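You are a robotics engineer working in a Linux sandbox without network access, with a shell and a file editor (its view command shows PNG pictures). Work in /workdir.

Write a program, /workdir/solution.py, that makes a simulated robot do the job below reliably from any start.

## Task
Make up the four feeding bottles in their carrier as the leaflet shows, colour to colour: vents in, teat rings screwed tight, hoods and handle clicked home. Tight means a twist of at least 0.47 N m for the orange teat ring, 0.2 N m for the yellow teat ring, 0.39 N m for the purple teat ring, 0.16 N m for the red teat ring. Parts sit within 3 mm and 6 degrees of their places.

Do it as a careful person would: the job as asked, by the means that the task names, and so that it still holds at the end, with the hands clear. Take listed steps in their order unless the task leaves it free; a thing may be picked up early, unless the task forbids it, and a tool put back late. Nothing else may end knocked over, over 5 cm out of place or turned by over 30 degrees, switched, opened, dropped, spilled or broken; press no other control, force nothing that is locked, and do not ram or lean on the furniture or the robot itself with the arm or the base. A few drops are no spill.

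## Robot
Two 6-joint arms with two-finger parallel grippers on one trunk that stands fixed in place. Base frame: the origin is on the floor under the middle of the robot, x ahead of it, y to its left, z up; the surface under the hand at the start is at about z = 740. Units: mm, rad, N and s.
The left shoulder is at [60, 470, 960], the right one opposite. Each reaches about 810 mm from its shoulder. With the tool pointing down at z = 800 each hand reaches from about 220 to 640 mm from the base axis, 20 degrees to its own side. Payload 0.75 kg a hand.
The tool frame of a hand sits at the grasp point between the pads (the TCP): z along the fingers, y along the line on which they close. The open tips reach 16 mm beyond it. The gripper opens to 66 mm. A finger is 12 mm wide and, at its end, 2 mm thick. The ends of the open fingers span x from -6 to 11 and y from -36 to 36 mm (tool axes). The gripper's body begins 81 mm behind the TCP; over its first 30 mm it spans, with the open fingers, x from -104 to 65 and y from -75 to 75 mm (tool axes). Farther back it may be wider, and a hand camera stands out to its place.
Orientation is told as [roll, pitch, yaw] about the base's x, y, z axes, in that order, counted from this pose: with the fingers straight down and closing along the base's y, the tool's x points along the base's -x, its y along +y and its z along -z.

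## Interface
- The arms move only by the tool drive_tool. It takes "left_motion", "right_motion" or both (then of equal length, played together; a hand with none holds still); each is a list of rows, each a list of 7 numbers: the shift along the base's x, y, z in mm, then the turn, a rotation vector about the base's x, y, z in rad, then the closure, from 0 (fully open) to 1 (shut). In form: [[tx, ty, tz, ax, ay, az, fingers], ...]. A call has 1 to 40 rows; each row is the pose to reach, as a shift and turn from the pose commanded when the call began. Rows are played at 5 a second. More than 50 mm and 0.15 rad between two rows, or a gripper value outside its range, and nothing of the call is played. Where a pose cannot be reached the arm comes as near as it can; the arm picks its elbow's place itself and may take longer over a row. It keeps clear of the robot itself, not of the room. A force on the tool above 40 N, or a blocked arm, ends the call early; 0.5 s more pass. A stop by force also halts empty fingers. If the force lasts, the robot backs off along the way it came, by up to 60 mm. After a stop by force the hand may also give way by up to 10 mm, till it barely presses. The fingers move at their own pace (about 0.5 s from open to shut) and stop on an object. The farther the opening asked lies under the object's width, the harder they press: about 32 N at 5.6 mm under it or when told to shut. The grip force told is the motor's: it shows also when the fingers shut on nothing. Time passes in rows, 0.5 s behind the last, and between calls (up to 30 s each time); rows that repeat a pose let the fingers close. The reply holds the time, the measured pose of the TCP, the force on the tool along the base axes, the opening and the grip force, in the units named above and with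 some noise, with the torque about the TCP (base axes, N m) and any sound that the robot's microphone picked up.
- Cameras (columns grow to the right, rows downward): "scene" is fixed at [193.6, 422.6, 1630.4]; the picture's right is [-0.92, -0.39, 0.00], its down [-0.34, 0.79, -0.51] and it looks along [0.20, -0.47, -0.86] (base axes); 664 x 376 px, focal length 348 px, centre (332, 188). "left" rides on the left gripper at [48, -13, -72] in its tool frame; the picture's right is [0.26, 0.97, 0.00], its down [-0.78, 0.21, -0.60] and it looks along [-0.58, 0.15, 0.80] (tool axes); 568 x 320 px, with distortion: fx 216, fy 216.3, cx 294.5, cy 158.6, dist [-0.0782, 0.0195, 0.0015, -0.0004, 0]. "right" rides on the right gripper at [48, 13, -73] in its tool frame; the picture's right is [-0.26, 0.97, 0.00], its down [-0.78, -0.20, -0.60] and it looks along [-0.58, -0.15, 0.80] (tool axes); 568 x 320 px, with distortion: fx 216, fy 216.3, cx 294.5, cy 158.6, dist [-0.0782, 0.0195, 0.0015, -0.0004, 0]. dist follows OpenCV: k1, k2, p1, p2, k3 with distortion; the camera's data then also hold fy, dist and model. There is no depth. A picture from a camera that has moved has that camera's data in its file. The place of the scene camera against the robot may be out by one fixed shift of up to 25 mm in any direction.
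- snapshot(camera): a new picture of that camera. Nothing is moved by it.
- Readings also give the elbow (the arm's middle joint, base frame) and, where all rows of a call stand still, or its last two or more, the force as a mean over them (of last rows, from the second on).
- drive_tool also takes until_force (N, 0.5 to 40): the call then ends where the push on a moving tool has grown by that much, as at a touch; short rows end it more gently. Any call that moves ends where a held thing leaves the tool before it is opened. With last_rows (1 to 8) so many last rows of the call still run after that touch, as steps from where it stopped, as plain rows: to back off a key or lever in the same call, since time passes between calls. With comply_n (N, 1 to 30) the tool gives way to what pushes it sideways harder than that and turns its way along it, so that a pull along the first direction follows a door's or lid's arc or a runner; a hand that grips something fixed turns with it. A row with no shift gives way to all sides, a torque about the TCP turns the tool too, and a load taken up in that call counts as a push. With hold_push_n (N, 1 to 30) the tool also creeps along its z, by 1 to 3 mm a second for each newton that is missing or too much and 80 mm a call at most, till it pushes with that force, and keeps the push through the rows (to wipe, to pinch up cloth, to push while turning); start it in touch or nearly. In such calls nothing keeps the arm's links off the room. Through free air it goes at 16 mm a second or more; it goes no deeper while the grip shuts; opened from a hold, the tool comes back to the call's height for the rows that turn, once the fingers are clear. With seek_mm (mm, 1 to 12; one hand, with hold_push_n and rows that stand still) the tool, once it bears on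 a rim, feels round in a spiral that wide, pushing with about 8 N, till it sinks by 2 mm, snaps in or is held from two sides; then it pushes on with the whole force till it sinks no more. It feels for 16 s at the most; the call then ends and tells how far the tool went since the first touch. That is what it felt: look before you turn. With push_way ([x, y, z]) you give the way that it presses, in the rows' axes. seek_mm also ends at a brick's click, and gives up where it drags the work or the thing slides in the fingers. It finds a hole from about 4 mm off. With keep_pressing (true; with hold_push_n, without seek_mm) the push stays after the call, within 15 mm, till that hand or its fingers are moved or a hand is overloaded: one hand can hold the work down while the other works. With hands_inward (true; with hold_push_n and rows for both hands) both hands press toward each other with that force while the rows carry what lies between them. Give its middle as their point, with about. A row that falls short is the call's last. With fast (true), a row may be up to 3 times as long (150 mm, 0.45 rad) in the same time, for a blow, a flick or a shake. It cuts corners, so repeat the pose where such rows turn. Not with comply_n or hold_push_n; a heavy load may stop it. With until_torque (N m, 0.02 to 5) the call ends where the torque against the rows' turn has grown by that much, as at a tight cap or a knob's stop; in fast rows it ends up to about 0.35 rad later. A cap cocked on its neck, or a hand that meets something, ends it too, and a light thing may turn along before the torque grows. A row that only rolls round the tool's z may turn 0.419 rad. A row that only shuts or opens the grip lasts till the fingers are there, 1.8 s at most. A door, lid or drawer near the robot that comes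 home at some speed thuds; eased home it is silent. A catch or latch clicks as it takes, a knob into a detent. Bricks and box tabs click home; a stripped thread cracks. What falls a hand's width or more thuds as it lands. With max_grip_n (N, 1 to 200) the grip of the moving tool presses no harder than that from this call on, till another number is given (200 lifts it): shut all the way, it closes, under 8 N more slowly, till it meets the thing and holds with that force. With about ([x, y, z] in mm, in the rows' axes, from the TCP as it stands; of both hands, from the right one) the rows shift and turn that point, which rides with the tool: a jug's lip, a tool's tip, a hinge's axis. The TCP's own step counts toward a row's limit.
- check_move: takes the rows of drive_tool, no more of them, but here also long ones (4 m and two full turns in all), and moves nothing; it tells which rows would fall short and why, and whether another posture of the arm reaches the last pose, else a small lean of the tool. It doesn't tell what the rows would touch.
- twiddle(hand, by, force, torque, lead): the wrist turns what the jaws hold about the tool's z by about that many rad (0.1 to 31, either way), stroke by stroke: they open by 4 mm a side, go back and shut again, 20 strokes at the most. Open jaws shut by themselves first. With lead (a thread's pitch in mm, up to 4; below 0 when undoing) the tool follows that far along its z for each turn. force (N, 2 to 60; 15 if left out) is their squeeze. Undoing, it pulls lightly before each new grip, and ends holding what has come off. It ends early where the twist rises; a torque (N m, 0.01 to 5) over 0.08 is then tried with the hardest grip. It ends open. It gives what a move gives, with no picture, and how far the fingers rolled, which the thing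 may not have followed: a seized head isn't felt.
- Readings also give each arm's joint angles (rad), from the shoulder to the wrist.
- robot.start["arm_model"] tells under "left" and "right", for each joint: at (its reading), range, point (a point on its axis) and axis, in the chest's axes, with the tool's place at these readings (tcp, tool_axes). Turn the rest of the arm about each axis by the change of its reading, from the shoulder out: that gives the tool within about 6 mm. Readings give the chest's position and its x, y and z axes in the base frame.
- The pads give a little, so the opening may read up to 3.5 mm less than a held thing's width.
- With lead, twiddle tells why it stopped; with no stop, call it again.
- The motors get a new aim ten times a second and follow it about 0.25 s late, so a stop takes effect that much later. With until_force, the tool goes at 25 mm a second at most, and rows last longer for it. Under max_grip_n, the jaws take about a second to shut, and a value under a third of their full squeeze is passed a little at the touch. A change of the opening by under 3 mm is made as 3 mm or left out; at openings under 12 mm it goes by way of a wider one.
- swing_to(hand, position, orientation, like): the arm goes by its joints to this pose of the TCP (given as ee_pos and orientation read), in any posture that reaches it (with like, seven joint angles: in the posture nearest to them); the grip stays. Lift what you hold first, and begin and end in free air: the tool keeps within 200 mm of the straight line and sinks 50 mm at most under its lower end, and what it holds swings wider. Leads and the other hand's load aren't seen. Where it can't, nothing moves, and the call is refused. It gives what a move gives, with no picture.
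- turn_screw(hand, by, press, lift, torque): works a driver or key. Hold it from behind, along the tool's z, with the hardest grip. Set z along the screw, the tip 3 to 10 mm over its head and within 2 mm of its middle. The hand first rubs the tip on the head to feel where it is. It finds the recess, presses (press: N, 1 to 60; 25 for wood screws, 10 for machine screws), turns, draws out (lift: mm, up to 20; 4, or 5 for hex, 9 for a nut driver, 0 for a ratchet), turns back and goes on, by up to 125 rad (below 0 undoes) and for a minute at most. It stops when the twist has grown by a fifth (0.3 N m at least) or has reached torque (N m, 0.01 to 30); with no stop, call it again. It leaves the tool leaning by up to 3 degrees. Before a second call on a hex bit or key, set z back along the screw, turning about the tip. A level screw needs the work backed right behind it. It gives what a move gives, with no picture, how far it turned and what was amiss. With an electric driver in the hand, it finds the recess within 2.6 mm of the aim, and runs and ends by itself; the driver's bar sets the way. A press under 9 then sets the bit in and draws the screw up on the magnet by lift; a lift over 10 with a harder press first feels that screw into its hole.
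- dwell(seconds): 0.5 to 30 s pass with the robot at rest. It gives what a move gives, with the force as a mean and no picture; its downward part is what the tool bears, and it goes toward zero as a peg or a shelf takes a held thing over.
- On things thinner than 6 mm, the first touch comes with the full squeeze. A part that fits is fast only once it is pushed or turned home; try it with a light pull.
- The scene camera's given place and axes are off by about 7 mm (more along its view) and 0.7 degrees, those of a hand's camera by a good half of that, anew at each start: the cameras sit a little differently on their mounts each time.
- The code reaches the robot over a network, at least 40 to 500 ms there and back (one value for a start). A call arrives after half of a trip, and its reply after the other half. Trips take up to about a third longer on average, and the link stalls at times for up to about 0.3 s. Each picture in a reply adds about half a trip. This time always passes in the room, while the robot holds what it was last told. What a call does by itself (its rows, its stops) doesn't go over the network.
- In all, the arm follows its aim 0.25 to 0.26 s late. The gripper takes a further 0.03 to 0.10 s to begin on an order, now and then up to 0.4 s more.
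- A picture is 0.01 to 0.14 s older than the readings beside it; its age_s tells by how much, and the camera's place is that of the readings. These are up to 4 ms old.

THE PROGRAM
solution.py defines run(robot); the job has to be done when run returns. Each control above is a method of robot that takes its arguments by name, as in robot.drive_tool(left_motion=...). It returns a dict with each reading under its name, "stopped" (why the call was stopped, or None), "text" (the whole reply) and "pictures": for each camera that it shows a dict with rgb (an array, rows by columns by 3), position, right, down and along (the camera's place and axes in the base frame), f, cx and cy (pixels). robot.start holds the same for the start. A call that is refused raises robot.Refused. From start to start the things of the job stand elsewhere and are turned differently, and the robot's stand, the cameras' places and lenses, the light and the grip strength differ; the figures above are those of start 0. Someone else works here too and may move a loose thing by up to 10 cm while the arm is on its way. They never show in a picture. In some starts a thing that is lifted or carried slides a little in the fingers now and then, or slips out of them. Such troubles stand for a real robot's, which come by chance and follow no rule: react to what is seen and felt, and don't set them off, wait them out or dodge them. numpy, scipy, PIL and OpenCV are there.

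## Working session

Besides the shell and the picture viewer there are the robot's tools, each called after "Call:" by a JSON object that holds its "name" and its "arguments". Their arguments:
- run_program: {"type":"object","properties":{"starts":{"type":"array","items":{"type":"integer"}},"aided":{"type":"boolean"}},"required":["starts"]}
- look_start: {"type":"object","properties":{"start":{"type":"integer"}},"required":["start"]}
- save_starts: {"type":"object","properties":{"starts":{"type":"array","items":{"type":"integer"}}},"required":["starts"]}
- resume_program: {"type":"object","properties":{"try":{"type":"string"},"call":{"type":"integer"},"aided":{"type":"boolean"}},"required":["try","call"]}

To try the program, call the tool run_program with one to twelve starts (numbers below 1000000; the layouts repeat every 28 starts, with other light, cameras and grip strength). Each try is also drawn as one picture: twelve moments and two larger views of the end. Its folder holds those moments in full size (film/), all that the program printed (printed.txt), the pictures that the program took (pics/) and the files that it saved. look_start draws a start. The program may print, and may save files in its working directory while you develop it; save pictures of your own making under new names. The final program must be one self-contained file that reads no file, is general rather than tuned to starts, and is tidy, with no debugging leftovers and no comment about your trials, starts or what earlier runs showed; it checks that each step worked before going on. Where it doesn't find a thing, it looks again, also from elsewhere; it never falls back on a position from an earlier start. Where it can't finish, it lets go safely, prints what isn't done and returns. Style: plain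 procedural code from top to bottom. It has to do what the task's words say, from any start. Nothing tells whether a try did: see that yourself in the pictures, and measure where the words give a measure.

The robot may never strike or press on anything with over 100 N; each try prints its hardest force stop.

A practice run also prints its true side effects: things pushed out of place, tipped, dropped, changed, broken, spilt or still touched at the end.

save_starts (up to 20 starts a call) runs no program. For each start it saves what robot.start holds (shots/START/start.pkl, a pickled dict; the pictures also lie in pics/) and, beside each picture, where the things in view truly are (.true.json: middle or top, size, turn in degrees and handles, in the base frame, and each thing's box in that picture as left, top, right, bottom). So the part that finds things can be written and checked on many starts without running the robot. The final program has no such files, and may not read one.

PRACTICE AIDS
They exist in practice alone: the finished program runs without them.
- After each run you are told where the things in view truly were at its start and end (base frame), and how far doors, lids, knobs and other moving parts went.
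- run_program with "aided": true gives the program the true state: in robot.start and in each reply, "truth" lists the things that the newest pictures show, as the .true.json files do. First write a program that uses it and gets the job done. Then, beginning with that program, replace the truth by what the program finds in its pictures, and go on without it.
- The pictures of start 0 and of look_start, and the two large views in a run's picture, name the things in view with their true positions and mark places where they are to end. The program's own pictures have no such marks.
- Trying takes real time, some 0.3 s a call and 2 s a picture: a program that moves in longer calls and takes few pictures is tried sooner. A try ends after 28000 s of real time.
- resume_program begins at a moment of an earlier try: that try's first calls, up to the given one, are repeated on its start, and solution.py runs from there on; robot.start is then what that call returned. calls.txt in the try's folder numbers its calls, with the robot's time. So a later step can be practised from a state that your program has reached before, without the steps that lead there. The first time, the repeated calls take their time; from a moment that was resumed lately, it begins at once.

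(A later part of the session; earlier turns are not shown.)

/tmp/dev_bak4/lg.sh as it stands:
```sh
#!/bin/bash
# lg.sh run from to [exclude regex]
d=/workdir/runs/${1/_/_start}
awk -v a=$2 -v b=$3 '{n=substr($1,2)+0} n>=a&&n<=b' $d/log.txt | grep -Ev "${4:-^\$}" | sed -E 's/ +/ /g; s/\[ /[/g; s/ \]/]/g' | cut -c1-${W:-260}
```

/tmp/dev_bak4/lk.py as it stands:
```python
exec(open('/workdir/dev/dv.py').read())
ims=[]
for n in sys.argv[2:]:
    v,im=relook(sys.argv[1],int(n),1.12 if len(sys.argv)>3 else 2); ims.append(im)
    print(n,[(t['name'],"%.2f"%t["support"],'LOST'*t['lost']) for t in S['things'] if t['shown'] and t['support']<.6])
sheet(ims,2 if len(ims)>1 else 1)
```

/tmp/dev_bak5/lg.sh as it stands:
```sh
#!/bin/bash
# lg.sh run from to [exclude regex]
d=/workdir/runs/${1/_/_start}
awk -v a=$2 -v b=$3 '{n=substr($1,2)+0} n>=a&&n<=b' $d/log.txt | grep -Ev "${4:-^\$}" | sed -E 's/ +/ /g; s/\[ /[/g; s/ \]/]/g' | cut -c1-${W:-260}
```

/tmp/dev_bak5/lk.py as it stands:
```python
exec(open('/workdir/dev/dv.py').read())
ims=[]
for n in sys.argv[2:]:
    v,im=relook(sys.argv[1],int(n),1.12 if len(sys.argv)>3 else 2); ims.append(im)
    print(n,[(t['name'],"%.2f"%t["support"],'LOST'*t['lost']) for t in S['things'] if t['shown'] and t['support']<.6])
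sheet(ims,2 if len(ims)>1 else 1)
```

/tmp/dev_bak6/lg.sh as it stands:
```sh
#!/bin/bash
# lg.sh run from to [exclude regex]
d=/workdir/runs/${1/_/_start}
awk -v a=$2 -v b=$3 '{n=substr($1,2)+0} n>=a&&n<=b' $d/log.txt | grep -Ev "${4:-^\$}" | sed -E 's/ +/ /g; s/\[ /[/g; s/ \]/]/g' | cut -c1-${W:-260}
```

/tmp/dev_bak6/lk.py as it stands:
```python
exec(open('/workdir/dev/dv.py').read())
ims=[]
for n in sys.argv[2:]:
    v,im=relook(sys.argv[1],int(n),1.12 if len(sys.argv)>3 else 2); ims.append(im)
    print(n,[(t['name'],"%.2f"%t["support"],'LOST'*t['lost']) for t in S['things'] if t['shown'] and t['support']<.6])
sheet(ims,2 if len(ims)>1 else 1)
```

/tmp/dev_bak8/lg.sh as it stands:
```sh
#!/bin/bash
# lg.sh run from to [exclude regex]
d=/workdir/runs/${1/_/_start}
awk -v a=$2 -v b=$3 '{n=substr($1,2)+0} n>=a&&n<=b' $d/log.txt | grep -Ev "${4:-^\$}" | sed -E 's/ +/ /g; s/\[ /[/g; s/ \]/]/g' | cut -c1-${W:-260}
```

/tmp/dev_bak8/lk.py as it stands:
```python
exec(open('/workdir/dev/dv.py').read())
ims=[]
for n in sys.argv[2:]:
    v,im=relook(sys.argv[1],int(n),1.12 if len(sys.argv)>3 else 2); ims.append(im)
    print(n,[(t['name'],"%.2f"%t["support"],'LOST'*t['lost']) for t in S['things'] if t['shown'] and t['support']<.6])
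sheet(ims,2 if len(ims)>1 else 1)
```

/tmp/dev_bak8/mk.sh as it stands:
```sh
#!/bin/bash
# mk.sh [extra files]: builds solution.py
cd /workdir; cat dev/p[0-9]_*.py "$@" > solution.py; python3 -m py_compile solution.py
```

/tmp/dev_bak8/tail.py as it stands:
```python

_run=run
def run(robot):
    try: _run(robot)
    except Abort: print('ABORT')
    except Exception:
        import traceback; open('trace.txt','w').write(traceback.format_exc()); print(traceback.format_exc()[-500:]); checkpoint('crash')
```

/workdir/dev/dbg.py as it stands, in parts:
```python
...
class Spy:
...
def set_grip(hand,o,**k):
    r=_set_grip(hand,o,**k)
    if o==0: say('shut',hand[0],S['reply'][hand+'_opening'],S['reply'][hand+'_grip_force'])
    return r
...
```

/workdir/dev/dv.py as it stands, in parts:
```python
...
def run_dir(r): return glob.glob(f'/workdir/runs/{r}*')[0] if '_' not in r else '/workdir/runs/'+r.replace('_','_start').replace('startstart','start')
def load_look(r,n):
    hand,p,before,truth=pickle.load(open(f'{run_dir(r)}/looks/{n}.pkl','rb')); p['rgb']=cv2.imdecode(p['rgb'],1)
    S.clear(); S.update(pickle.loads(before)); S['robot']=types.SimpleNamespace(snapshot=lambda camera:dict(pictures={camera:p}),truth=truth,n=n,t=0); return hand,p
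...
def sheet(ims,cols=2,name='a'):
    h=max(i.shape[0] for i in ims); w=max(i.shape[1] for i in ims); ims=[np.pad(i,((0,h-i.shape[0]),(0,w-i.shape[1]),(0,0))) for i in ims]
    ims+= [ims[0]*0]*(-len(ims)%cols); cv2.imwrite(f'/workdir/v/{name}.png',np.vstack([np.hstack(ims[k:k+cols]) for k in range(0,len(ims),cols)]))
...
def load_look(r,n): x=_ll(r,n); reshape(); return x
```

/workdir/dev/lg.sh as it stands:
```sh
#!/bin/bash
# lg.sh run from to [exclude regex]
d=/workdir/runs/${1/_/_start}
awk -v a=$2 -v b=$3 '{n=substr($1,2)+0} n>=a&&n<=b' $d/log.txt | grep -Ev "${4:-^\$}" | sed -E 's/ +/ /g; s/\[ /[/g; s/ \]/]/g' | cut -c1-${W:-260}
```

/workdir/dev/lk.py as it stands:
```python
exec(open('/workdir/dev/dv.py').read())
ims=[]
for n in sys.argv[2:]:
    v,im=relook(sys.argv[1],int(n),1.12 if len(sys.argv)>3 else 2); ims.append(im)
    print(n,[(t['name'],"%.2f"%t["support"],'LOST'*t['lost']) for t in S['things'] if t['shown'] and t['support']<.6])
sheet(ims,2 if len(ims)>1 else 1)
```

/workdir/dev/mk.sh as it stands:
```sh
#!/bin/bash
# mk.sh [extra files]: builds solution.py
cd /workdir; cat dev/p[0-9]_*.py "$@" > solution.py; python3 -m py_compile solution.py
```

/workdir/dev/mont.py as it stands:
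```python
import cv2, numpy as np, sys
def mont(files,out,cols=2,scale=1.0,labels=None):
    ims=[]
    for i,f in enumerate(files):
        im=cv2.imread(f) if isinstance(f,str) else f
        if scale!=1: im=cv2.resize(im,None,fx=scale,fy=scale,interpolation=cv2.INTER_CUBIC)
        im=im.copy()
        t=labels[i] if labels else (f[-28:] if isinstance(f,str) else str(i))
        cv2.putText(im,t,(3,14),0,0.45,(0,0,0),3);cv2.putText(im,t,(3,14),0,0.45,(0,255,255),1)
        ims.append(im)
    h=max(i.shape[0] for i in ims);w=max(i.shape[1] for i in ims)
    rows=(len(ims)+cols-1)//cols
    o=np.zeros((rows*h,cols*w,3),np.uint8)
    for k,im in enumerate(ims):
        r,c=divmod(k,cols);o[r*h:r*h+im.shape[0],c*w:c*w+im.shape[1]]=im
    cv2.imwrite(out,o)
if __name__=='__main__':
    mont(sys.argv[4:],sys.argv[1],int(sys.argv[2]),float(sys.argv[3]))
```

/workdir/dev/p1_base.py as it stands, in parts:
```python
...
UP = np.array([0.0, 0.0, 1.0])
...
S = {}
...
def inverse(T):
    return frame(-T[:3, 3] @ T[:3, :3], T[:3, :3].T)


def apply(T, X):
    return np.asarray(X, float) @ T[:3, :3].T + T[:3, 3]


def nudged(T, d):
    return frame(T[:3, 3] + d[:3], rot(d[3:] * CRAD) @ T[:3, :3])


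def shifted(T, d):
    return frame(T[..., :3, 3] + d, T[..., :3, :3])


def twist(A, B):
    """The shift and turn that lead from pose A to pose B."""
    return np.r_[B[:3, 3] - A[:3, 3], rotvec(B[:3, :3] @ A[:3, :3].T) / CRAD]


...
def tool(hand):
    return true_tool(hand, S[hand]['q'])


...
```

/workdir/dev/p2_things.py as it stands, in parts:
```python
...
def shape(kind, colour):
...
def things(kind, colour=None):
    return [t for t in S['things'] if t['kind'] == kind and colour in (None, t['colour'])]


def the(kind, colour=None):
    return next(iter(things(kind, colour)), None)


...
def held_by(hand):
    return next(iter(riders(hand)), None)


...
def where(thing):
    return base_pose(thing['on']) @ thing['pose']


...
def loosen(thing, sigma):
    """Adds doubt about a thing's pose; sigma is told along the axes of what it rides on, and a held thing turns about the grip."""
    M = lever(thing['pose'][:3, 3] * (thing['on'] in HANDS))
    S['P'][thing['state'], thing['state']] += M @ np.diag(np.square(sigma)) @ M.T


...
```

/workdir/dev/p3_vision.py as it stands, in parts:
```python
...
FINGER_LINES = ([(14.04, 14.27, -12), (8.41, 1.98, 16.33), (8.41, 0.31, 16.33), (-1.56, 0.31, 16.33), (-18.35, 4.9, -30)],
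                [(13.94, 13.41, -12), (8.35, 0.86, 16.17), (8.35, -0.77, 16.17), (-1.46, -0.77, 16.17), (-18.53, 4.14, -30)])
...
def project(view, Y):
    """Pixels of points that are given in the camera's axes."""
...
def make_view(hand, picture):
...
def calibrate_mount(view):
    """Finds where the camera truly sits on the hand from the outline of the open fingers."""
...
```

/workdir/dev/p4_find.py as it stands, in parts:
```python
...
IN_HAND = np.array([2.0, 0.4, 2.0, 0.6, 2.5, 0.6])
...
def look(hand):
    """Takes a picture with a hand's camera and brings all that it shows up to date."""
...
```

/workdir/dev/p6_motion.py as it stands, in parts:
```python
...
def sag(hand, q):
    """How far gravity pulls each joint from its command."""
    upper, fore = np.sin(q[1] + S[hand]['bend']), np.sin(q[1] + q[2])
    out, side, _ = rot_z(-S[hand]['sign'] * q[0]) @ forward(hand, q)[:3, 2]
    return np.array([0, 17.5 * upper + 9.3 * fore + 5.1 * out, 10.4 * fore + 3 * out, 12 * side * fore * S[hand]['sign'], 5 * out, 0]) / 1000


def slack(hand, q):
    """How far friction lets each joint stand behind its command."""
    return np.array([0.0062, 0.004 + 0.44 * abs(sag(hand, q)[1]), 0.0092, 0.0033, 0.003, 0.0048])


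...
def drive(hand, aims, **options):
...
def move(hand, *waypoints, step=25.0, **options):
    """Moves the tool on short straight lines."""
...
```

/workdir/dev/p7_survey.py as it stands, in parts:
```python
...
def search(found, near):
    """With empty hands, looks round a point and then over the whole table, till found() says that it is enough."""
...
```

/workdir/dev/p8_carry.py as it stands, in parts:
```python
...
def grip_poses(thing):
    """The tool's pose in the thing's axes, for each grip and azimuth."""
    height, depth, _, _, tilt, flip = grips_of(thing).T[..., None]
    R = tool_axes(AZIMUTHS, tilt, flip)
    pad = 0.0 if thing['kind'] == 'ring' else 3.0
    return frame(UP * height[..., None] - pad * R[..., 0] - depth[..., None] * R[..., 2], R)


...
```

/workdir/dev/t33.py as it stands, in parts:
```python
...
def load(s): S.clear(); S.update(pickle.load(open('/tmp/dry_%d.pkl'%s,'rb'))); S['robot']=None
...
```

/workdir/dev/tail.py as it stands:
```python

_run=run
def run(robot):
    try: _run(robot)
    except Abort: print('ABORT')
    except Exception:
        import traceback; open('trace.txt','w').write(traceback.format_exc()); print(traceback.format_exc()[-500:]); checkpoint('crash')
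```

```bash
cd /workdir/dev; export W=130; ./lg.sh 030_41 352 630 'viewpoint|put_down|settle|swing|lower' | awk '{ if ($3=="look") {n++; if(n%3) next}; print}' | head -90
```

```text
[355 469] shut l 36.0 32.5
[357 471] place left None [583.3 302.7 744.]
[358 474] !! drive stopped in row 4 (left hand): the held thing left the tool; the commanded pose is now the measured one
[358 474] lose red bottle
[358 474] lose vent
[358 474] travel FAILED left [0.6 0.9 1. -0.9 1.5 -1.2]
[358 474] approach FAILED left [0.6 0.9 1. -0.9 1.5 -1.2] arr
[358 474] place FAILED
[358 474] search fn [541.9 -45.7 0.]
[362 484] look r 1.0s ok5 pB8(-2,1,-1|0) rB!0(16,24,-746|0) V!0
[366 492] rest left
[369 499] look r 0.6s ok10 pB7(-2,1,-1|0) rB!0(16,24,-746|0) V!0
[375 508] look r 0.4s ok8 C4 rB!0(16,25,-746|0) V!0
[381 515] look r 0.5s ok12 rB!0(15,25,-746|0) V!0
[387 521] look r 0.2s ok7 rB!0(16,25,-746|0) V!0
[393 527] look l 0.2s ok4 rB!0(16,25,-746|0) V!0
[395 529] grip h106 tilt 50 flip 1
[395 529] pick left red bottle 12 58
[401 539] look l 0.5s ok12 yH4 rB7(0,-1,-6|0) V8(-1,2,0|3)
[405 544] shut l 35.4 33.4
[407 546] place left None [583. 162.7 744.]
[417 559] look l 0.2s ok5 V5(1,4,4|4)
[417 559] grip h74 tilt 88 flip 0
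[417 559] pick left red bottle 0 4
[427 575] shut l 49.3 32.6
[429 576] look l 0.1s ok1 rB*7(0,0,1|0) V0(2,3,5|3)
[429 576] grip h7 tilt 0 flip 0
[429 576] pick right red ring 0 6
[439 588] shut r 46.7 32.1
[441 590] look r 0.8s ok4 rR*9(0,2,0|-3) rB*0(0,1,0|0) V0(2,4,4|3)
[442 597] start_thread red bottle red ring
[442 597] land_ring red bottle red ring
[447 606] look l 0.3s ok5 rR*6(-3,0,-1|-3) pB5(-2,2,-1|0) V6(-1,2,-1|0) rB*8(-2,2,-1|1) V0(0,5,3|3)
[453 616] turn [0.5 -0.9 107.6] -> [1.6 -1.3 105.7] q5 -0.94 True
[453 616] twist 0.12 q5 -0.94 left -0.06 [-2.3 -1.9 124.9] 46.7
[454 620] turn [1.6 -1.3 105.7] -> [0.5 -2. 104.6] q5 0.93 True
[454 620] twist 0.14 q5 0.93 left -0.03 [1.2 1.8 123.7] 46.7
[455 624] turn [0.5 -2. 104.6] -> [-1.1 -1.1 103.] q5 2.81 True
[455 624] twist 0.11 q5 2.81 left -0.05 [2.1 -2.9 122.2] 46.7
[455 624] release_ring red bottle red ring [414.4 -156. 798.2] [3.1 -2.4 19.2]
[459 626] look l 0.3s ok3 rR4(-4,1,0|2) pB5(-2,2,-1|0) rB*6(-2,1,-1|1)
[459 626] run_down red bottle red ring
[464 635] shut r 48.4 8.0
[465 647] !! drive stopped in row 31 (right hand): the torque grew by the amount asked; the commanded pose is now the measured one
[465 647] turn [1.7 -1.2 101.2] -> [1.8 2.6 98.4] q5 1.21 False
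[465 647] tighten red bottle red ring [0. 0. 16.]
[467 650] twist 0.31 q5 1.33 left -0.13 [1.9 2.4 114.4] 47.6
[468 651] twist 0.31 q5 1.44 left -0.25 [2.1 2.5 114.2] 47.6
[469 652] twist 0.36 q5 1.48 left -0.23 [2.2 2.4 114.2] 47.6
[470 653] twist 0.38 q5 1.50 left -0.27 [2.2 2.8 114.3] 47.6
[471 654] twist 0.36 q5 1.53 left -0.24 [2. 2.4 114.3] 47.6
[472 656] twist 0.56 q5 1.54 left -0.41 [2.1 2.4 114.2] 47.6
[472 656] taken 0.34 red ring
[472 656] release_ring red bottle red ring [416.6 -156.4 792.2] [0. 0. 16.]
[476 658] look l 0.2s ok4 rR7(-3,1,1|4) pB6(-1,2,0|0) rB*5(3,-1,4|5) V0(2,3,8|7)
[477 660] rest right
[478 663] seat_bottle red bottle
[478 663] place left None [583.3 302.7 744.]
[488 679] grip h106 tilt 50 flip 1
[488 679] pick left red bottle 12 18
[492 688] look l 0.1s ok2 V0(1,4,5|4)
[499 696] shut l 47.0 32.7
[501 698] place left carrier [45. -45. 6.] False
[504 704] look l 0.3s ok9 oH8(0,-3,0|0) rB*9(-1,2,2|0) V0(3,1,6|3)
[512 711] look r 0.3s ok12 rB*8(0,0,0|0)
[523 721] look l 0.5s ok8 oH8(1,-2,-1|0) rB*8(-1,1,1|0) V0(3,0,6|3)
[529 725] look r 0.4s ok11 rB*8(0,-1,1|0) V0(4,0,5|4)
[539 735] place FAILED
[539 735] place left carrier [45. -45. 6.] False
[541 736] look l 0.3s ok9 rB*9(1,1,1|0) V0(4,1,5|3)
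[550 747] confirm red bottle [45. -45. 6.] left
[552 747] look r 0.2s ok12 
[552 747] seen at [0.6 -0.7 1.7] [-0.1 -0.1]
[552 747] fit_vent red bottle
[552 747] confirm vent [0. 0. 41.5] left
[556 750] look l 0.2s ok12 
[561 762] seen at [-1.4 5. 4.7] [0.1 -3.5]
[561 762] confirm FAILED
[561 762] search fn [533.2 232.8 744.]
[563 767] look l 0.1s ok1 V!0(3,0,4|4)
[569 776] look l 0.2s ok5 V!0(3,0,4|4)
[575 783] look l 0.1s ok0 V!0(3,1,4|4)
[581 788] look r 0.2s ok10 V!0(3,0,4|4)
[587 795] look r 0.2s ok12 V!0(3,1,4|4)
[593 801] look r 0.2s ok7 V!0
[599 808] look l 0.2s ok7 V!0(3,0,4|4)
[605 814] look l 0.1s ok0 V!0
[611 821] look r 0.3s ok15 V!0(3,0,4|4)
[617 828] look r 0.5s ok8 C!0 V!0
[623 835] look r 0.1s ok4 C!0 V!0
```

```bash
cd /workdir/dev; export W=150; ./lg.sh 030_37 672 686 'viewpoint'; python3 lk.py 030_37 677 681 686 716
```

```text
[674 1068] confirm yellow hood [0. 0. 14.] right
[675 1068] look r 0.2s ok5 yH9(-2,-3,2|1) yR8(-1,-2,2|1)
[676 1068] look l 0.2s ok12 yH8(-1,-2,1|1) yR7(-1,-2,2|1)
[676 1068] seen at [0. -0.3 -1.] [-0. 0.4]
[676 1068] put_down left
[676 1068] put_down right
[676 1068] click_hood red hood
[676 1068] grip h14 tilt 30 flip 1
[676 1068] pick right red hood 6 59
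[678 1074] look r 0.7s ok4 pH8(254,83,-3|179)
[681 1078] look r 0.3s ok1 pH0(254,83,-3|179) C!0
[684 1083] shut r 45.6 7.4
[686 1085] look r 0.3s ok1 pH0(254,83,-3|179) C!0
[686 1085] place right red ring [0. 0. 14.] TrueTraceback (most recent call last):
  File "/workdir/dev/lk.py", line 4, in <module>
    v,im=relook(sys.argv[1],int(n),1.12 if len(sys.argv)>3 else 2); ims.append(im)
         ~~~~~~^^^^^^^^^^^^^^^^^^^^^^^^^^^^^^^^^^^^^^^^^^^^^^^^^^^
  File "<string>", line 26, in relook
  File "<string>", line 33, in load_look
  File "<string>", line 21, in load_look
FileNotFoundError: [Errno 2] No such file or directory: '/workdir/runs/030_start37/looks/677.pkl'
```

View /workdir/v/a.png

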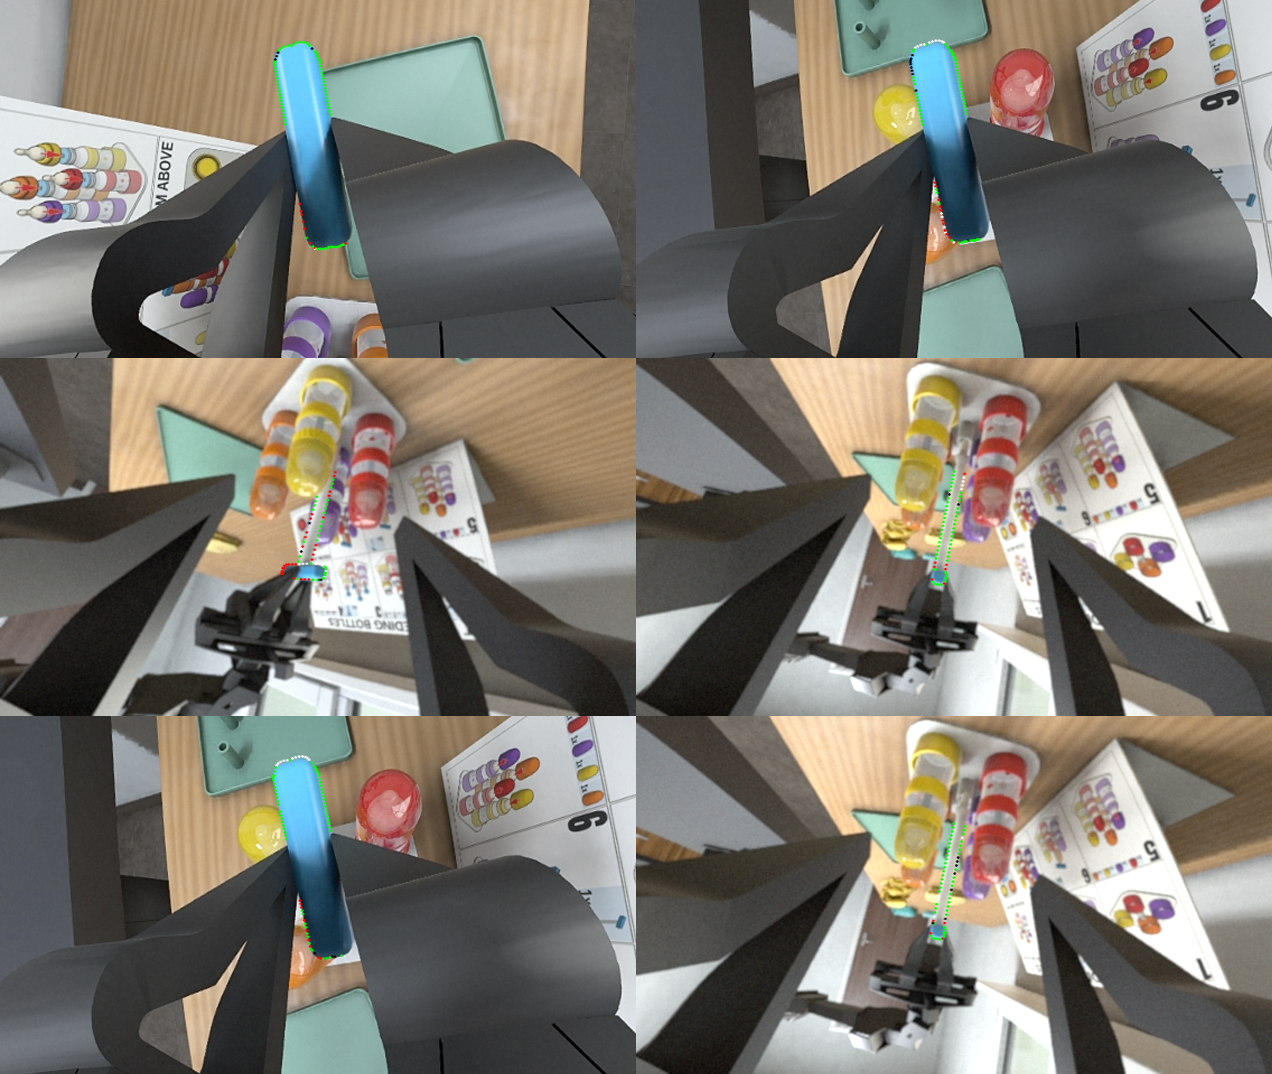

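```bash
cd /workdir/dev; python3 lk.py 030_37 678 681 696 716
```

```text
678 [('red hood', '0.58', '')]
681 [('carrier', '0.00', 'LOST')]
696 [('purple hood', '0.00', 'LOST')]
716 [('purple hood', '0.00', 'LOST')]
```

View /workdir/v/a.png

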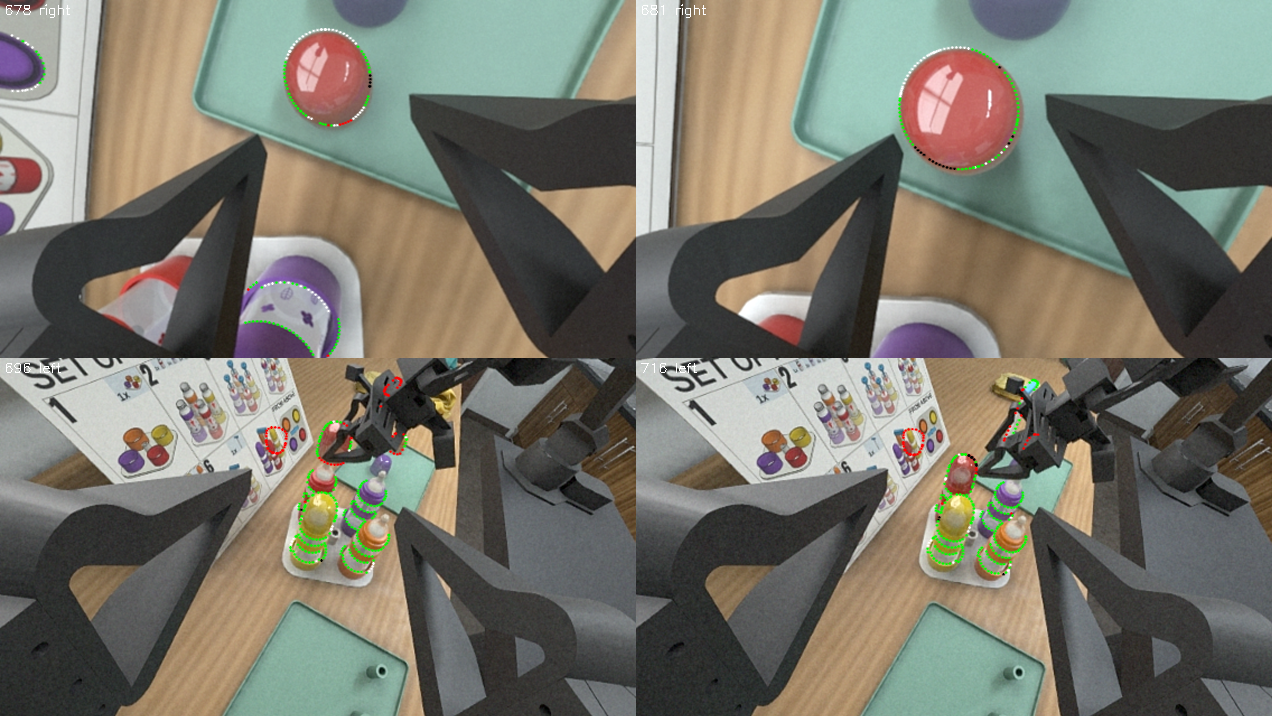

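```bash
cd /workdir/dev; cat > t64.py <<'E'
exec(open('/workdir/dev/dv.py').read())
for n,pts in ((678,[(330,10),(315,15),(345,15)]),(681,[(340,15),(320,20),(360,25)])):
    hand,p=load_look('030_37',n); v=make_view(hand,p); hsv=cv2.cvtColor(cv2.GaussianBlur(v['image'],(0,0),1.5),cv2.COLOR_RGB2HSV)
    print([hsv[y,x] for x,y in pts],S[hand]['gain'])
print(apply(inverse(S['desk']),where(the('hood','purple'))[:3,3]))
E
python3 t64.py; export W=150; ./lg.sh 030_42 538 556 'viewpoint'; ./lg.sh 030_42 654 668 'viewpoint';  ./lg.sh 030_42 836 850 'viewpoint'; ./lg.sh 030_42 296 311 viewpoint
```

```text
[array([225.98,   0.25,   0.36], dtype=float32), array([228.05,   0.25,   0.37], dtype=float32), array([220.7 ,   0.26,   0.36], dtype=float32)] [1.19 1.24 1.27]
[array([226.31,   0.26,   0.39], dtype=float32), array([230.89,   0.27,   0.41], dtype=float32), array([221.12,   0.27,   0.39], dtype=float32)] [1.25 1.32 1.36]
[ 203.57 -195.59   45.44]
[538 779] look l 0.2s ok3 yB*5(0,0,0|0) V0
[538 779] grip h7 tilt 0 flip 0
[538 779] pick right yellow ring 0 11
[540 782] look r 0.2s ok7 yB*0(-1,1,0|0)
[543 786] settle [1.6 0.5 0.4] -> [-2.2 -0.1 -0.4 -0.4 0.3 0.2] 2
[544 786] look r 0.2s ok6 yB*0(0,2,0|0)
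[547 790] settle [-0.3 -0.7 -4.1] -> [-0.5 -0.7 -3.9 -0. 0.3 -0.2] 2
[548 791] !! drive stopped in row 1 (right hand): the force on the tool passed its limit at 40 N (the readings are from after the stop); the commanded
[548 791] shut r 59.8 0.0
[551 793] look r 0.3s ok7 yB*0(0,0,1|1)
[551 793] pick FAILED
[551 793] grip h7 tilt 0 flip 0
[551 793] pick right yellow ring 0 14
[553 795] look r 0.3s ok7 yB*8(1,0,0|1)
[654 957] look r 0.2s ok6 oH4 rB*0(0,1,1|0)
[657 961] settle [-0.5 -1.8 0.7] -> [-0.8 -1.7 -2. -0.7 -0. -0.5] 2
[658 961] look r 0.3s ok5 oH4 rB*0(0,1,0|0)
[661 965] settle [-1.4 -1. -4.3] -> [-1.4 -1.2 -4.2 -0.4 0.8 -0.3] 2
[662 966] !! drive stopped in row 1 (right hand): the force on the tool passed its limit at 40 N (the readings are from after the stop); the commanded
[662 966] shut r 59.0 0.0
[665 969] look r 0.2s ok7 rB*0(1,1,1|0)
[665 969] pick FAILED
[665 969] grip h7 tilt 0 flip 0
[665 969] pick right red ring 0 6
[667 971] look r 0.2s ok6 rB*0(1,1,1|0)
[836 1229] lower 4 [2. -0.2 3.9] [1.7 -0.2 2.4] True
[837 1230] settle [-2. 0.2 -3.9] -> [-1.5 -0.5 -2.9 -0.8 0.3 0.8] 1
[838 1232] shut r 46.0 31.9
[839 1233] lean -10 [-0.6 0.5 5.7] [0.1 0.3 11.3] True
[840 1235] lean -18 [-2.3 -0.1 4.8] [3.8 3.2 18.4] True
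[841 1236] lean -24 [-4.4 -0.6 4.2] [-0.4 0.7 24.7] True
[842 1238] lean -28 [-5.8 -0.9 3.1] [0.5 2.3 28.2] True
[845 1243] confirm orange hood [0. 0. 14.] right
[846 1243] look r 0.2s ok8 rR8(0,4,2|1) oR5(1,2,3|0) oH6(-1,1,3|-3) pR8(1,2,3|0) pH9(1,2,2|0) pB8(1,2,2|0) rB5(1,4,2|0)
[847 1243] look l 0.2s ok8 oR7(1,1,3|0) oH8(-1,1,3|-3) yR7(-1,2,3|0) pR8(0,2,3|0) pH9(0,1,2|0) oB8(1,1,2|0)
[847 1243] seen at [1.6 -0.5 3.2] [6.5 0.5]
[847 1243] confirm FAILED
[847 1243] grip h14 tilt 30 flip 0
[847 1243] pick left orange hood 5 60
[847 1243] rest right
[850 1250] look l 0.2s ok5 oR6(1,0,3|0) oH8(-1,0,2|1) pR3(1,0,3|0) oB5(1,-1,2|0)
[298 407] settle [0.1 -1.2 -4.8] -> [-0.7 -1.8 -4.6 -0.5 0.4 0.5] 2
[299 409] shut r 47.5 33.1
[301 410] look r 0.3s ok5 rR4 oR*9(-1,0,1|0) oB*0(0,0,0|0)
[301 410] rest right
[303 416] start_thread orange bottle orange ring
[303 416] land_ring orange bottle orange ring
[305 422] look r 0.2s ok6 oR*7(-5,0,1|1) rH4 oB*0(0,1,2|0) V0(2,1,2|-1)
[306 422] look l 0.9s ok1 oR*0(-5,0,1|1) oB*5(1,1,1|0) V0(2,1,1|0)
[308 426] look l 0.9s ok1 oR*1(-6,1,0|1) oB*5(1,1,1|0) V0
[309 426] look r 0.4s ok7 oR*8(-5,0,1|1) oH4 oB*7(-2,1,9|1) V0(-2,2,9|1)
[309 426] ASTRAY orange bottle [67.4 -2.9 7.2] [-56.9 0.4 -4.]
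[310 428] start_thread FAILED
[310 428] hold_out orange bottle orange ring
[310 428] ASTRAY orange bottle [67.4 -2.9 7.2] [-56.9 0.4 -4.]
[310 428] put_down left
[311 428] look l 1.0s ok1 oR*5(-4,0,1|2) oB*0(-1,0,8|1) V0(-2,1,8|1)
[311 428] place left None [311.2 30.6 740.]
```

```bash
cd /workdir/dev; python3 lk.py 030_42 544 551 658 665; cat > t65.py <<'E'
exec(open('/workdir/dev/dv.py').read())
for r,n in (('030_42',544),('030_42',551),('030_42',658),('030_42',665),('030_42',301),('030_43',301)):
    try: hand,p=load_look(r,n)
    except Exception: continue
    v=look(hand); print(r,n,'err',S[hand]['error'][:6],S[hand]['error'][6:12],S[hand]['error'][12:18],S[hand]['error'][18:],S[hand]['mounted'],'q',S[hand]['q'])
    print('  sig',np.sqrt(np.diag(S['P']))[24:48][12:18],[(t['name'],where(t)[:3,3]) for t in things('ring') if t['on'] is None])
E
python3 t65.py; grep -h -B3 'shut r 4[5-8]' ../runs/0{29,30}_start*/log.txt | grep -A4 -E 'settle' | grep settle | awk -F'->' '{print $2}' | tr -d '[]' | awk '{print $3}' | sort -n | awk '{a[NR]=$1} END{print NR, a[1],a[2],a[3],a[4],a[5],a[6],a[8],a[10],a[15],a[int(NR/2)],a[NR-5],a[NR]}'
```

```text
544 []
551 []
658 [('orange hood', '0.44', '')]
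665 [('orange hood', '0.53', '')]
030_42 544 err [-0.31 -0.49  1.34  1.72  0.98 -1.57] [ 2.22 -3.17  8.29  0.37 -0.12 -0.03] [-4.49 -1.32  2.36 -1.38  0.88 -2.19] [-0.48  0.76  0.94 -0.08 -0.3  -0.05] 2 q [ 0.72  0.38  2.12 -0.02  0.63 -0.23]
  sig [0.07 0.12 0.14 0.08 0.07 0.11] [('red ring', array([ 319.44, -182.22,  744.18])), ('yellow ring', array([ 318.71, -248.33,  744.13]))]
030_42 551 err [-0.32 -0.48  1.35  1.73  0.98 -1.59] [ 2.19 -3.11  8.21  0.38 -0.15 -0.03] [-4.49 -1.32  2.36 -1.39  0.88 -2.19] [-0.36  0.86  0.79 -0.13 -0.38  0.02] 2 q [ 0.72  0.27  2.1  -0.02  0.77 -0.23]
  sig [0.07 0.12 0.14 0.08 0.07 0.11] [('red ring', array([ 319.57, -182.16,  744.19])), ('yellow ring', array([ 321.31, -250.15,  744.05]))]
030_42 658 err [-0.67 -0.71  1.35  1.69  1.17 -1.63] [-0.04 -2.95  7.08  0.42 -0.12 -0.05] [-4.48 -1.25  2.2  -1.4   0.92 -2.14] [ 0.    0.9   0.58 -0.02  0.01  0.  ] 2 q [ 0.83  0.49  1.9  -0.01  0.74 -0.04]
  sig [0.06 0.11 0.14 0.07 0.06 0.11] [('red ring', array([ 326.25, -181.61,  744.23]))]
030_42 665 err [-0.67 -0.73  1.36  1.7   1.17 -1.65] [-0.05 -2.94  7.04  0.42 -0.12 -0.05] [-4.48 -1.25  2.19 -1.4   0.92 -2.14] [ 0.46  1.    0.18 -0.03 -0.04 -0.04] 2 q [ 0.84  0.39  1.89 -0.02  0.85 -0.03]
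  sig [0.06 0.11 0.14 0.07 0.06 0.11] [('red ring', array([ 328.25, -182.98,  744.21]))]
030_42 301 err [-0.27 -0.35 -0.24  2.26  1.93 -1.77] [ 0.46 -2.6   8.23 -0.61  0.08 -0.03] [-4.37 -1.1   3.19 -0.94  0.4  -2.13] [-0.89 -0.37 -0.71  0.1  -0.1  -0.12] 2 q [ 0.95  0.6   1.69 -0.02  0.83 -0.35]
  sig [0.11 0.17 0.17 0.15 0.16 0.13] [('red ring', array([ 319.97, -179.02,  743.9 ])), ('yellow ring', array([ 318.9 , -245.24,  744.11])), ('purple ring', array([320.34, -46.27, 744.28]))]
178 -4.7 -4.6 -4.5 -4.1 -4.1 -4.1 -4. -3.8 -2.9 -0.2 2.7 3.2
```

View /workdir/v/a.png

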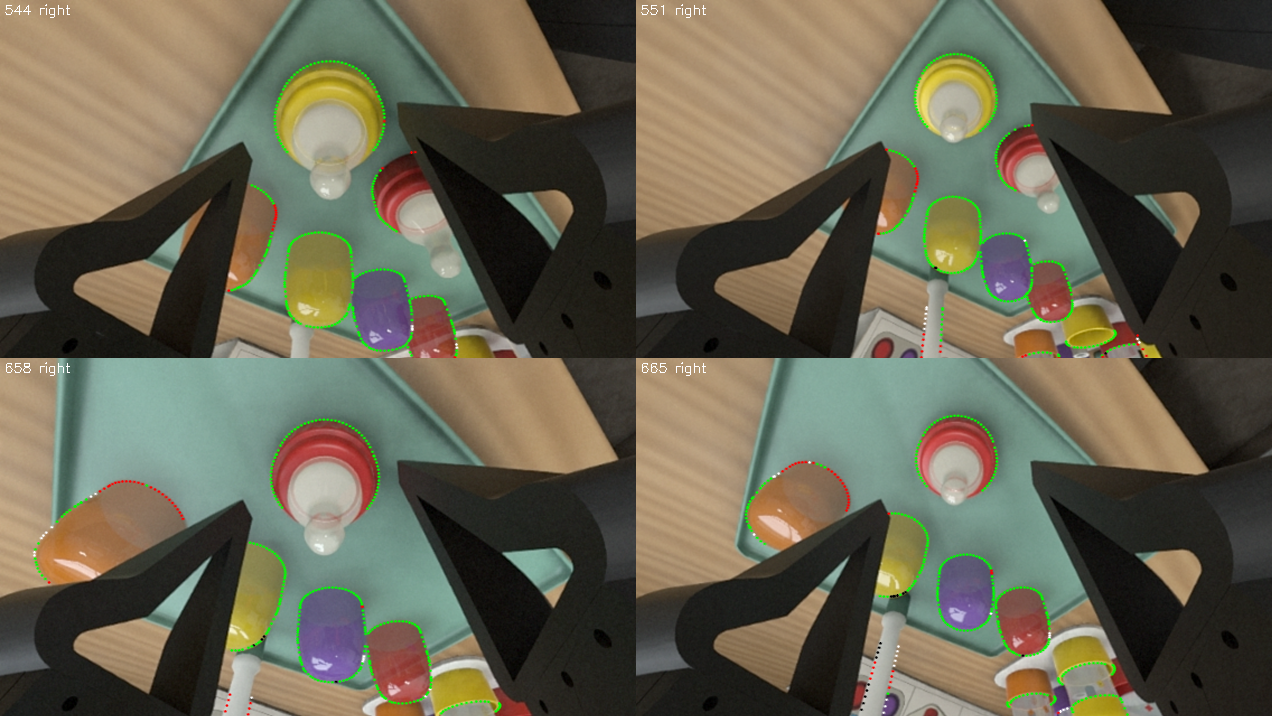

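```bash
cd /workdir/dev; cat > x22.py <<'E'
def from_look(robot,run,n):
    hand,p,before,truth=pickle.load(open(f'/workdir/runs/{run}/looks/{n}.pkl','rb')); S.clear(); S.update(pickle.loads(before)); S['robot']=robot; robot.n=n
    for t in S['things']: t['pieces']=shape(t['kind'],t['colour'])
    look(hand)
def run(robot):
    robot=Spy(robot); from_look(robot,'030_start42',544); LIMIT[:]=[2600,5]
    r=the('ring','yellow'); T=where(r)@grip_poses(r)[0,11]
    def p(tag): print(tag,twist(T,tool('right'))[:3],np.array(S['reply']['right_ft_force']),(S['right']['lag']/slack('right',S['right']['q'])).round(1),S['reply']['stopped'])
    for h in (10,7,5,3,1,0,0,0):
        move('right',shifted(T,h*UP),step=9); p(h)
    drive('right',[S['right']['q']-sag('right',S['right']['q'])]*2); p('relax')
    set_grip('right',0,max_grip_n=200); p('shut %.1f'%S['right']['opening'])
    print([(u['name'],u['centre']) for u in S['robot'].r.snapshot(camera='right')['truth'] if 'yellow teat' in u['name']],tool('right')[:3,3])
E
./mk.sh dev/dbg.py dev/x22.py dev/tail.py
```

```text
(no output)
```

Call:
{"name": "resume_program", "arguments": {"try": "030_start42", "call": 543, "aided": true}}

```text
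start 42: the program ran to its end; ended at 798 s after 12 calls; force stops 0; side effects: feed tray tops is still touched; feed bottle yellow is still touched; feed ring yellow is still touched; picture: runs/031_start42/film.png
truly, at the start (base frame, mm): bottle carrier middle [480.0, 119.0, 758.0], turned -178.0 degrees; orange banded bottle middle [451.0, 340.0, 800.0], turned -88.0 degrees; vent tube middle [342.0, 469.0, 781.0], turned 92.0 degrees; yellow banded bottle middle [447.0, 472.0, 800.0], turned -88.0 degrees; vent tube middle [325.0, 398.0, 755.0], turned 10.0 degrees; purple banded bottle middle [453.0, 274.0, 800.0], turned -88.0 degrees; vent tube middle [373.0, 326.0, 755.0], turned 156.0 degrees; red banded bottle middle [449.0, 406.0, 800.0], turned -88.0 degrees; vent tube middle [348.0, 271.0, 781.0], turned 92.0 degrees; orange teat ring middle [320.0, -115.0, 772.0], turned 89.0 degrees; orange hood middle [402.0, -247.0, 768.0], turned 89.0 degrees; yellow teat ring middle [318.0, -247.0, 772.0], turned 89.0 degrees; yellow hood middle [403.0, -181.0, 768.0], turned 89.0 degrees; purple teat ring middle [320.0, -49.0, 772.0], turned 89.0 degrees; purple hood middle [404.0, -115.0, 768.0], turned 89.0 degrees; red teat ring middle [319.0, -181.0, 772.0], turned 89.0 degrees
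truly, at the end (base frame, mm): bottle carrier middle [477.0, 119.0, 758.0], turned -177.0 degrees; orange banded bottle middle [525.0, 75.0, 802.0], turned -128.0 degrees; vent tube middle [520.0, 166.0, 825.0], turned 90.0 degrees; yellow banded bottle middle [324.0, -43.0, 827.0], turned -153.0 degrees; vent tube middle [323.0, -43.0, 850.0], turned 16.0 degrees; purple banded bottle middle [520.0, 165.0, 802.0], turned -74.0 degrees; vent tube middle [430.0, 161.0, 825.0], turned 45.0 degrees; red banded bottle middle [429.0, 161.0, 802.0], turned -116.0 degrees; vent tube middle [525.0, 74.0, 825.0], turned 115.0 degrees; orange teat ring middle [525.0, 75.0, 874.0], turned 35.0 degrees; orange hood middle [408.0, -244.0, 768.0], turned 89.0 degrees; yellow teat ring middle [325.0, -244.0, 773.0], turned 89.0 degrees; yellow hood middle [409.0, -178.0, 768.0], turned 89.0 degrees; purple teat ring middle [520.0, 165.0, 874.0], turned 50.0 degrees; purple hood middle [410.0, -112.0, 768.0], turned 89.0 degrees; red teat ring middle [325.0, -177.0, 772.0], turned 89.0 degrees
10 [-0.5  1.4 10.1] [ 0.7 -0.7  1.6] [ 1.1  0.9  1.4 -2.4 -1.1  2.5] None
7 [ 0.1 -1.   7. ] [ 1.1 -0.1  1.8] [-0.5  0.9  1.6 -1.6 -2.3  1.8] None
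5 [ 0.2 -0.8  5.4] [0.9 1.  1.8] [ 1.3  1.   1.6 -2.  -1.5  1.9] None
3 [-0.2 -1.1  4.1] [ 0.3 -1.5  7.4] [ 1.5  1.2  1.5 -0.7 -2.3  1.3] None
1 [2.6 2.6 4.1] [-3.7 -5.7 11.8] [ 1.1  1.4  0.2  1.7 -2.9 -1.1] None
0 [2.9 2.8 4. ] [-3.2 -2.8 21. ] [-1.   1.7  1.4  1.8 -2.2 -0.6] None
0 [2.9 2.8 3.9] [-2.8 -1.5 28.3] [-1.   1.8  1.7  1.6 -2.9  1.2] None
0 [2.9 2.8 3.8] [-1.3 -1.1 30.9] [-1.   1.8  1.7  1.4 -1.9  1.3] None
relax [2.9 2.8 4.1] [-2.6 -1.5 12.8] [ 0.   0.1  0.  -0.  -0.3  0. ] None
shut 47.5 [2.7 3.  4. ] [-1.5 -0.1 15.5] [-0.1  0.1 -0.   0.  -0.2 -0.2] None
[('yellow teat ring', [325.0, -244.0, 773.0])] [ 321.4 -245.4  767.2]
```

```bash
cd /workdir/dev; grep -h release_ring ../runs/0{29,30}_start*/log.txt | grep -v '16. *\]' | sed -E 's/.*\] *\[(.*)\]/\1/' | awk '{printf "%s ",$3} NR%4==0{printf "| "}'; echo; grep -h release_ring ../runs/030_start42/log.txt; ls ../runs/031_start42/pics; cat > t66.py <<'E'
exec(open('/workdir/dev/dv.py').read())
import re
for r in sorted(glob.glob('/workdir/runs/030_start*'))+sorted(glob.glob('/workdir/runs/029_start*')):
    r=os.path.basename(r).replace('start',''); L=open(run_dir(r)+'/log.txt').read().split('\n'); out=[]
    for i,l in enumerate(L):
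        if re.search(r'pick right \w+ ring',l):
            seg=L[i:i+12]; k=[j for j,x in enumerate(seg) if 'shut r 4' in x]
            if not k or 'look' not in seg[k[0]+1] or any('FAILED' in x for x in seg[:k[0]]): continue
            n=int(seg[k[0]+1][1:].split()[0]); load_look(r,n); t=held_by('right'); z0=t['pose'][2,3]; loosen(t,IN_HAND*2); look('right'); out.append('%.1f>%.1f'%(z0,t['pose'][2,3]))
    print(r,out,S['right']['error'][12:18])
E
python3 t66.py
```

```text
18.5 18.1 19.1 18.3 | 18.3 18.1 18.2 17.7 | 19.7 18.8 19.9 16.9 | 17.9 18.6 18. 17.5 | 17.7 17. 18.5 18.2 | 16.3 17.9 18.5 19.8 | 17.1 17.2 17.4 17.5 | 18.5 20.2 17.4 18.7 | 16.9 18.7 18.5 15.9 | 19. 18.3 19.5 19. | 18.2 17. 18.4 16.9 | 18.4 18. 19.9 18.6 | 18.5 19.9 18.1 18.6 | 19. 17.3 17.4 18.2 | 19.2 20.7 22.6 22.1 | 21.9 19.1 18.3 19.5 | 18.1 
[344 479]   release_ring orange bottle orange ring [398.2 -93.7 846.4] [ 1.6 -2.5 20.7]
[366 516]   release_ring orange bottle orange ring [397.9 -96.9 842.1] [ 0.  0. 16.]
[455 659]   release_ring purple bottle purple ring [396.1 -90.4 845.3] [ 2.9 -2.3 22.6]
[470 686]   release_ring purple bottle purple ring [395.5 -91.5 840.4] [ 0.  0. 16.]
[575 836]   release_ring yellow bottle yellow ring [393.9 -92.1 840.4] [ 0.3 -2.4 22.1]
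[591 864]   release_ring yellow bottle yellow ring [392.7 -95.5 837.7] [ 0.  0. 16.]
[694 1019]   release_ring red bottle red ring [ 396.3 -122.9  843.5] [ 3.9 -2.3 21.9]
[711 1051]   release_ring red bottle red ring [ 396.8 -124.4  840.3] [ 0.  0. 16.]
597_right.json
597_right.png
608_right.json
608_right.png
030_31 ['19.3>18.8'] [ 1.96  3.92 -0.05 -0.1  -0.28 -0.06]
030_32 ['18.4>17.5', '19.6>18.9', '19.3>18.4', '17.4>16.4'] [ 2.29  5.55 -0.12  0.03 -0.19 -0.41]
030_33 ['19.0>19.2', '19.7>18.9', '19.3>19.9', '20.5>19.4'] [ 1.32 -2.32 -4.57  0.02 -0.2  -0.29]
030_34 ['19.7>18.5', '18.6>17.6', '19.3>18.8', '19.3>17.3'] [ 3.84 -1.65 -1.69 -0.32 -0.67 -0.23]
030_35 ['19.8>18.7', '18.7>18.3', '20.2>19.4', '20.2>19.3'] [-3.27  0.06 10.66 -0.22 -0.07 -0.2 ]
030_36 ['18.7>18.2', '21.7>20.1', '18.7>18.6', '20.6>18.9'] [-2.54  1.13 -5.38  1.25  0.37 -0.12]
030_37 ['19.8>19.2', '18.5>17.6', '18.3>17.7', '19.2>18.7'] [-7.05 -3.2   0.13 -0.14 -0.02  0.49]
030_41 ['22.9>19.4'] [-0.13 -2.55  5.79 -0.83  0.84 -2.5 ]
030_42 ['23.6>21.1', '23.3>22.7', '23.2>22.1', '23.0>22.3'] [-4.48 -1.23  2.18 -1.4   0.93 -2.12]
030_43 ['20.0>19.5', '18.9>18.0', '19.3>19.1', '18.1>18.1'] [-5.18 -3.31  4.52 -0.29  0.23  0.02]
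029_0 ['19.1>18.7', '19.4>18.5', '20.7>19.9', '18.8>18.2'] [-6.48  4.53  4.97  0.52 -0.29  0.04]
029_1 ['19.6>18.3', '18.8>18.4', '18.9>18.6', '18.5>17.9'] [ 6.92 -0.33 -5.86  0.43  0.54 -0.  ]
029_10 ['21.8>19.8', '21.1>18.8', '20.9>19.6', '17.9>17.2'] [-4.27  3.42 -1.77  0.35 -0.89 -0.08]
029_11 ['18.6>17.9', '19.7>19.0', '18.9>18.2', '17.5>17.4'] [ 4.92  2.2  -3.85  0.18  0.26 -0.71]
029_12 ['18.4>18.1', '17.5>17.2', '19.3>18.5', '18.9>18.5'] [ 1.24 -0.65 -0.09  0.71  0.29  0.01]
029_17 ['18.4>16.4', '19.1>18.2', '19.6>19.0', '21.4>20.1'] [-1.1  -1.08  1.95 -0.17  0.09  0.23]
029_2 ['17.9>17.3', '18.9>17.4', '18.7>18.0', '18.9>18.0'] [ 0.34  2.24  0.91 -0.27  0.64 -0.27]
029_27 ['18.6>18.4', '21.6>20.1', '18.7>18.5', '19.6>18.7'] [ 1.37  0.23  0.55  0.05 -0.37  0.14]
```

```bash
cd /workdir/dev; cat > t67.py <<'E'
exec(open('/workdir/dev/dv.py').read())
def finger_overlay(view,s=2):
    arm=S[view['hand']]; im=cv2.resize((np.clip(view['image'],0,1)[...,::-1]**.55*255).astype(np.uint8),None,fx=s,fy=s,interpolation=cv2.INTER_CUBIC)
    for side in (-1,1):
        line=np.array(FINGER_LINES[0 if side*arm['mount'][1,3]>0 else 1])+(0,view['opening']/2,0); line=line*(1,side,1)
        X=np.concatenate([np.linspace(line[k],line[k+1],n) for k,n in ((0,14),(2,4),(3,16))])
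        for a in project(view,apply(inverse(nudged(arm['mount'],arm['error'][12:18])),X)): cv2.circle(im,tuple(np.int32(((a+.5)*s-.5)*16)),16,(0,0,255),-1,cv2.LINE_AA,4)
    return im[60*s:300*s,130*s:460*s]
if __name__=='__main__':
    ims=[]
    for r in ('030_41','030_42'):
        ns=sorted(int(os.path.basename(f)[:-4]) for f in glob.glob(run_dir(r)+'/looks/*.pkl'))[:6]
        for n in ns:
            hand,p=load_look(r,n); m=S[hand]['mounted']; v=make_view(hand,p)
            if m<2:
                ok=calibrate_mount(v); print(r,n,hand,m,ok,S[hand]['error'][12:18],np.sqrt(np.diag(S['P']))[24:48][12:18])
                if ok: ims.append(finger_overlay(v))
            else: print(r,n,hand,S[hand]['error'][12:18])
    sheet(ims,2)
E
python3 t67.py
```

```text
030_41 2 right 0 True [-0.11 -1.13  6.8   0.35  0.11 -1.49] [0.21 0.34 0.33 0.3  0.33 0.28]
030_41 4 right 1 True [ 0.08 -1.84  6.98  0.19  0.11 -2.25] [0.17 0.29 0.25 0.26 0.28 0.22]
030_41 6 right [-0.02 -2.12  6.76 -0.1   0.35 -2.4 ]
030_41 8 right [-0.14 -2.28  6.53 -0.26  0.63 -2.48]
030_41 10 right [-0.17 -2.38  6.44 -0.37  0.7  -2.53]
030_41 12 right [-0.2  -2.46  6.35 -0.47  0.78 -2.57]
030_42 2 right 0 True [-4.35 -0.11  3.86  0.02  0.02 -1.56] [0.19 0.3  0.29 0.3  0.31 0.19]
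030_42 4 right 1 True [-4.37 -0.56  3.74 -0.32  0.16 -1.88] [0.16 0.26 0.22 0.25 0.25 0.15]
030_42 6 right [-4.45 -0.66  3.61 -0.42  0.34 -1.92]
030_42 8 right [-4.59 -0.92  3.34 -0.71  0.63 -2.05]
030_42 10 right [-4.57 -0.92  3.36 -0.72  0.6  -2.05]
030_42 12 right [-4.56 -1.    3.33 -0.8   0.6  -2.08]
```

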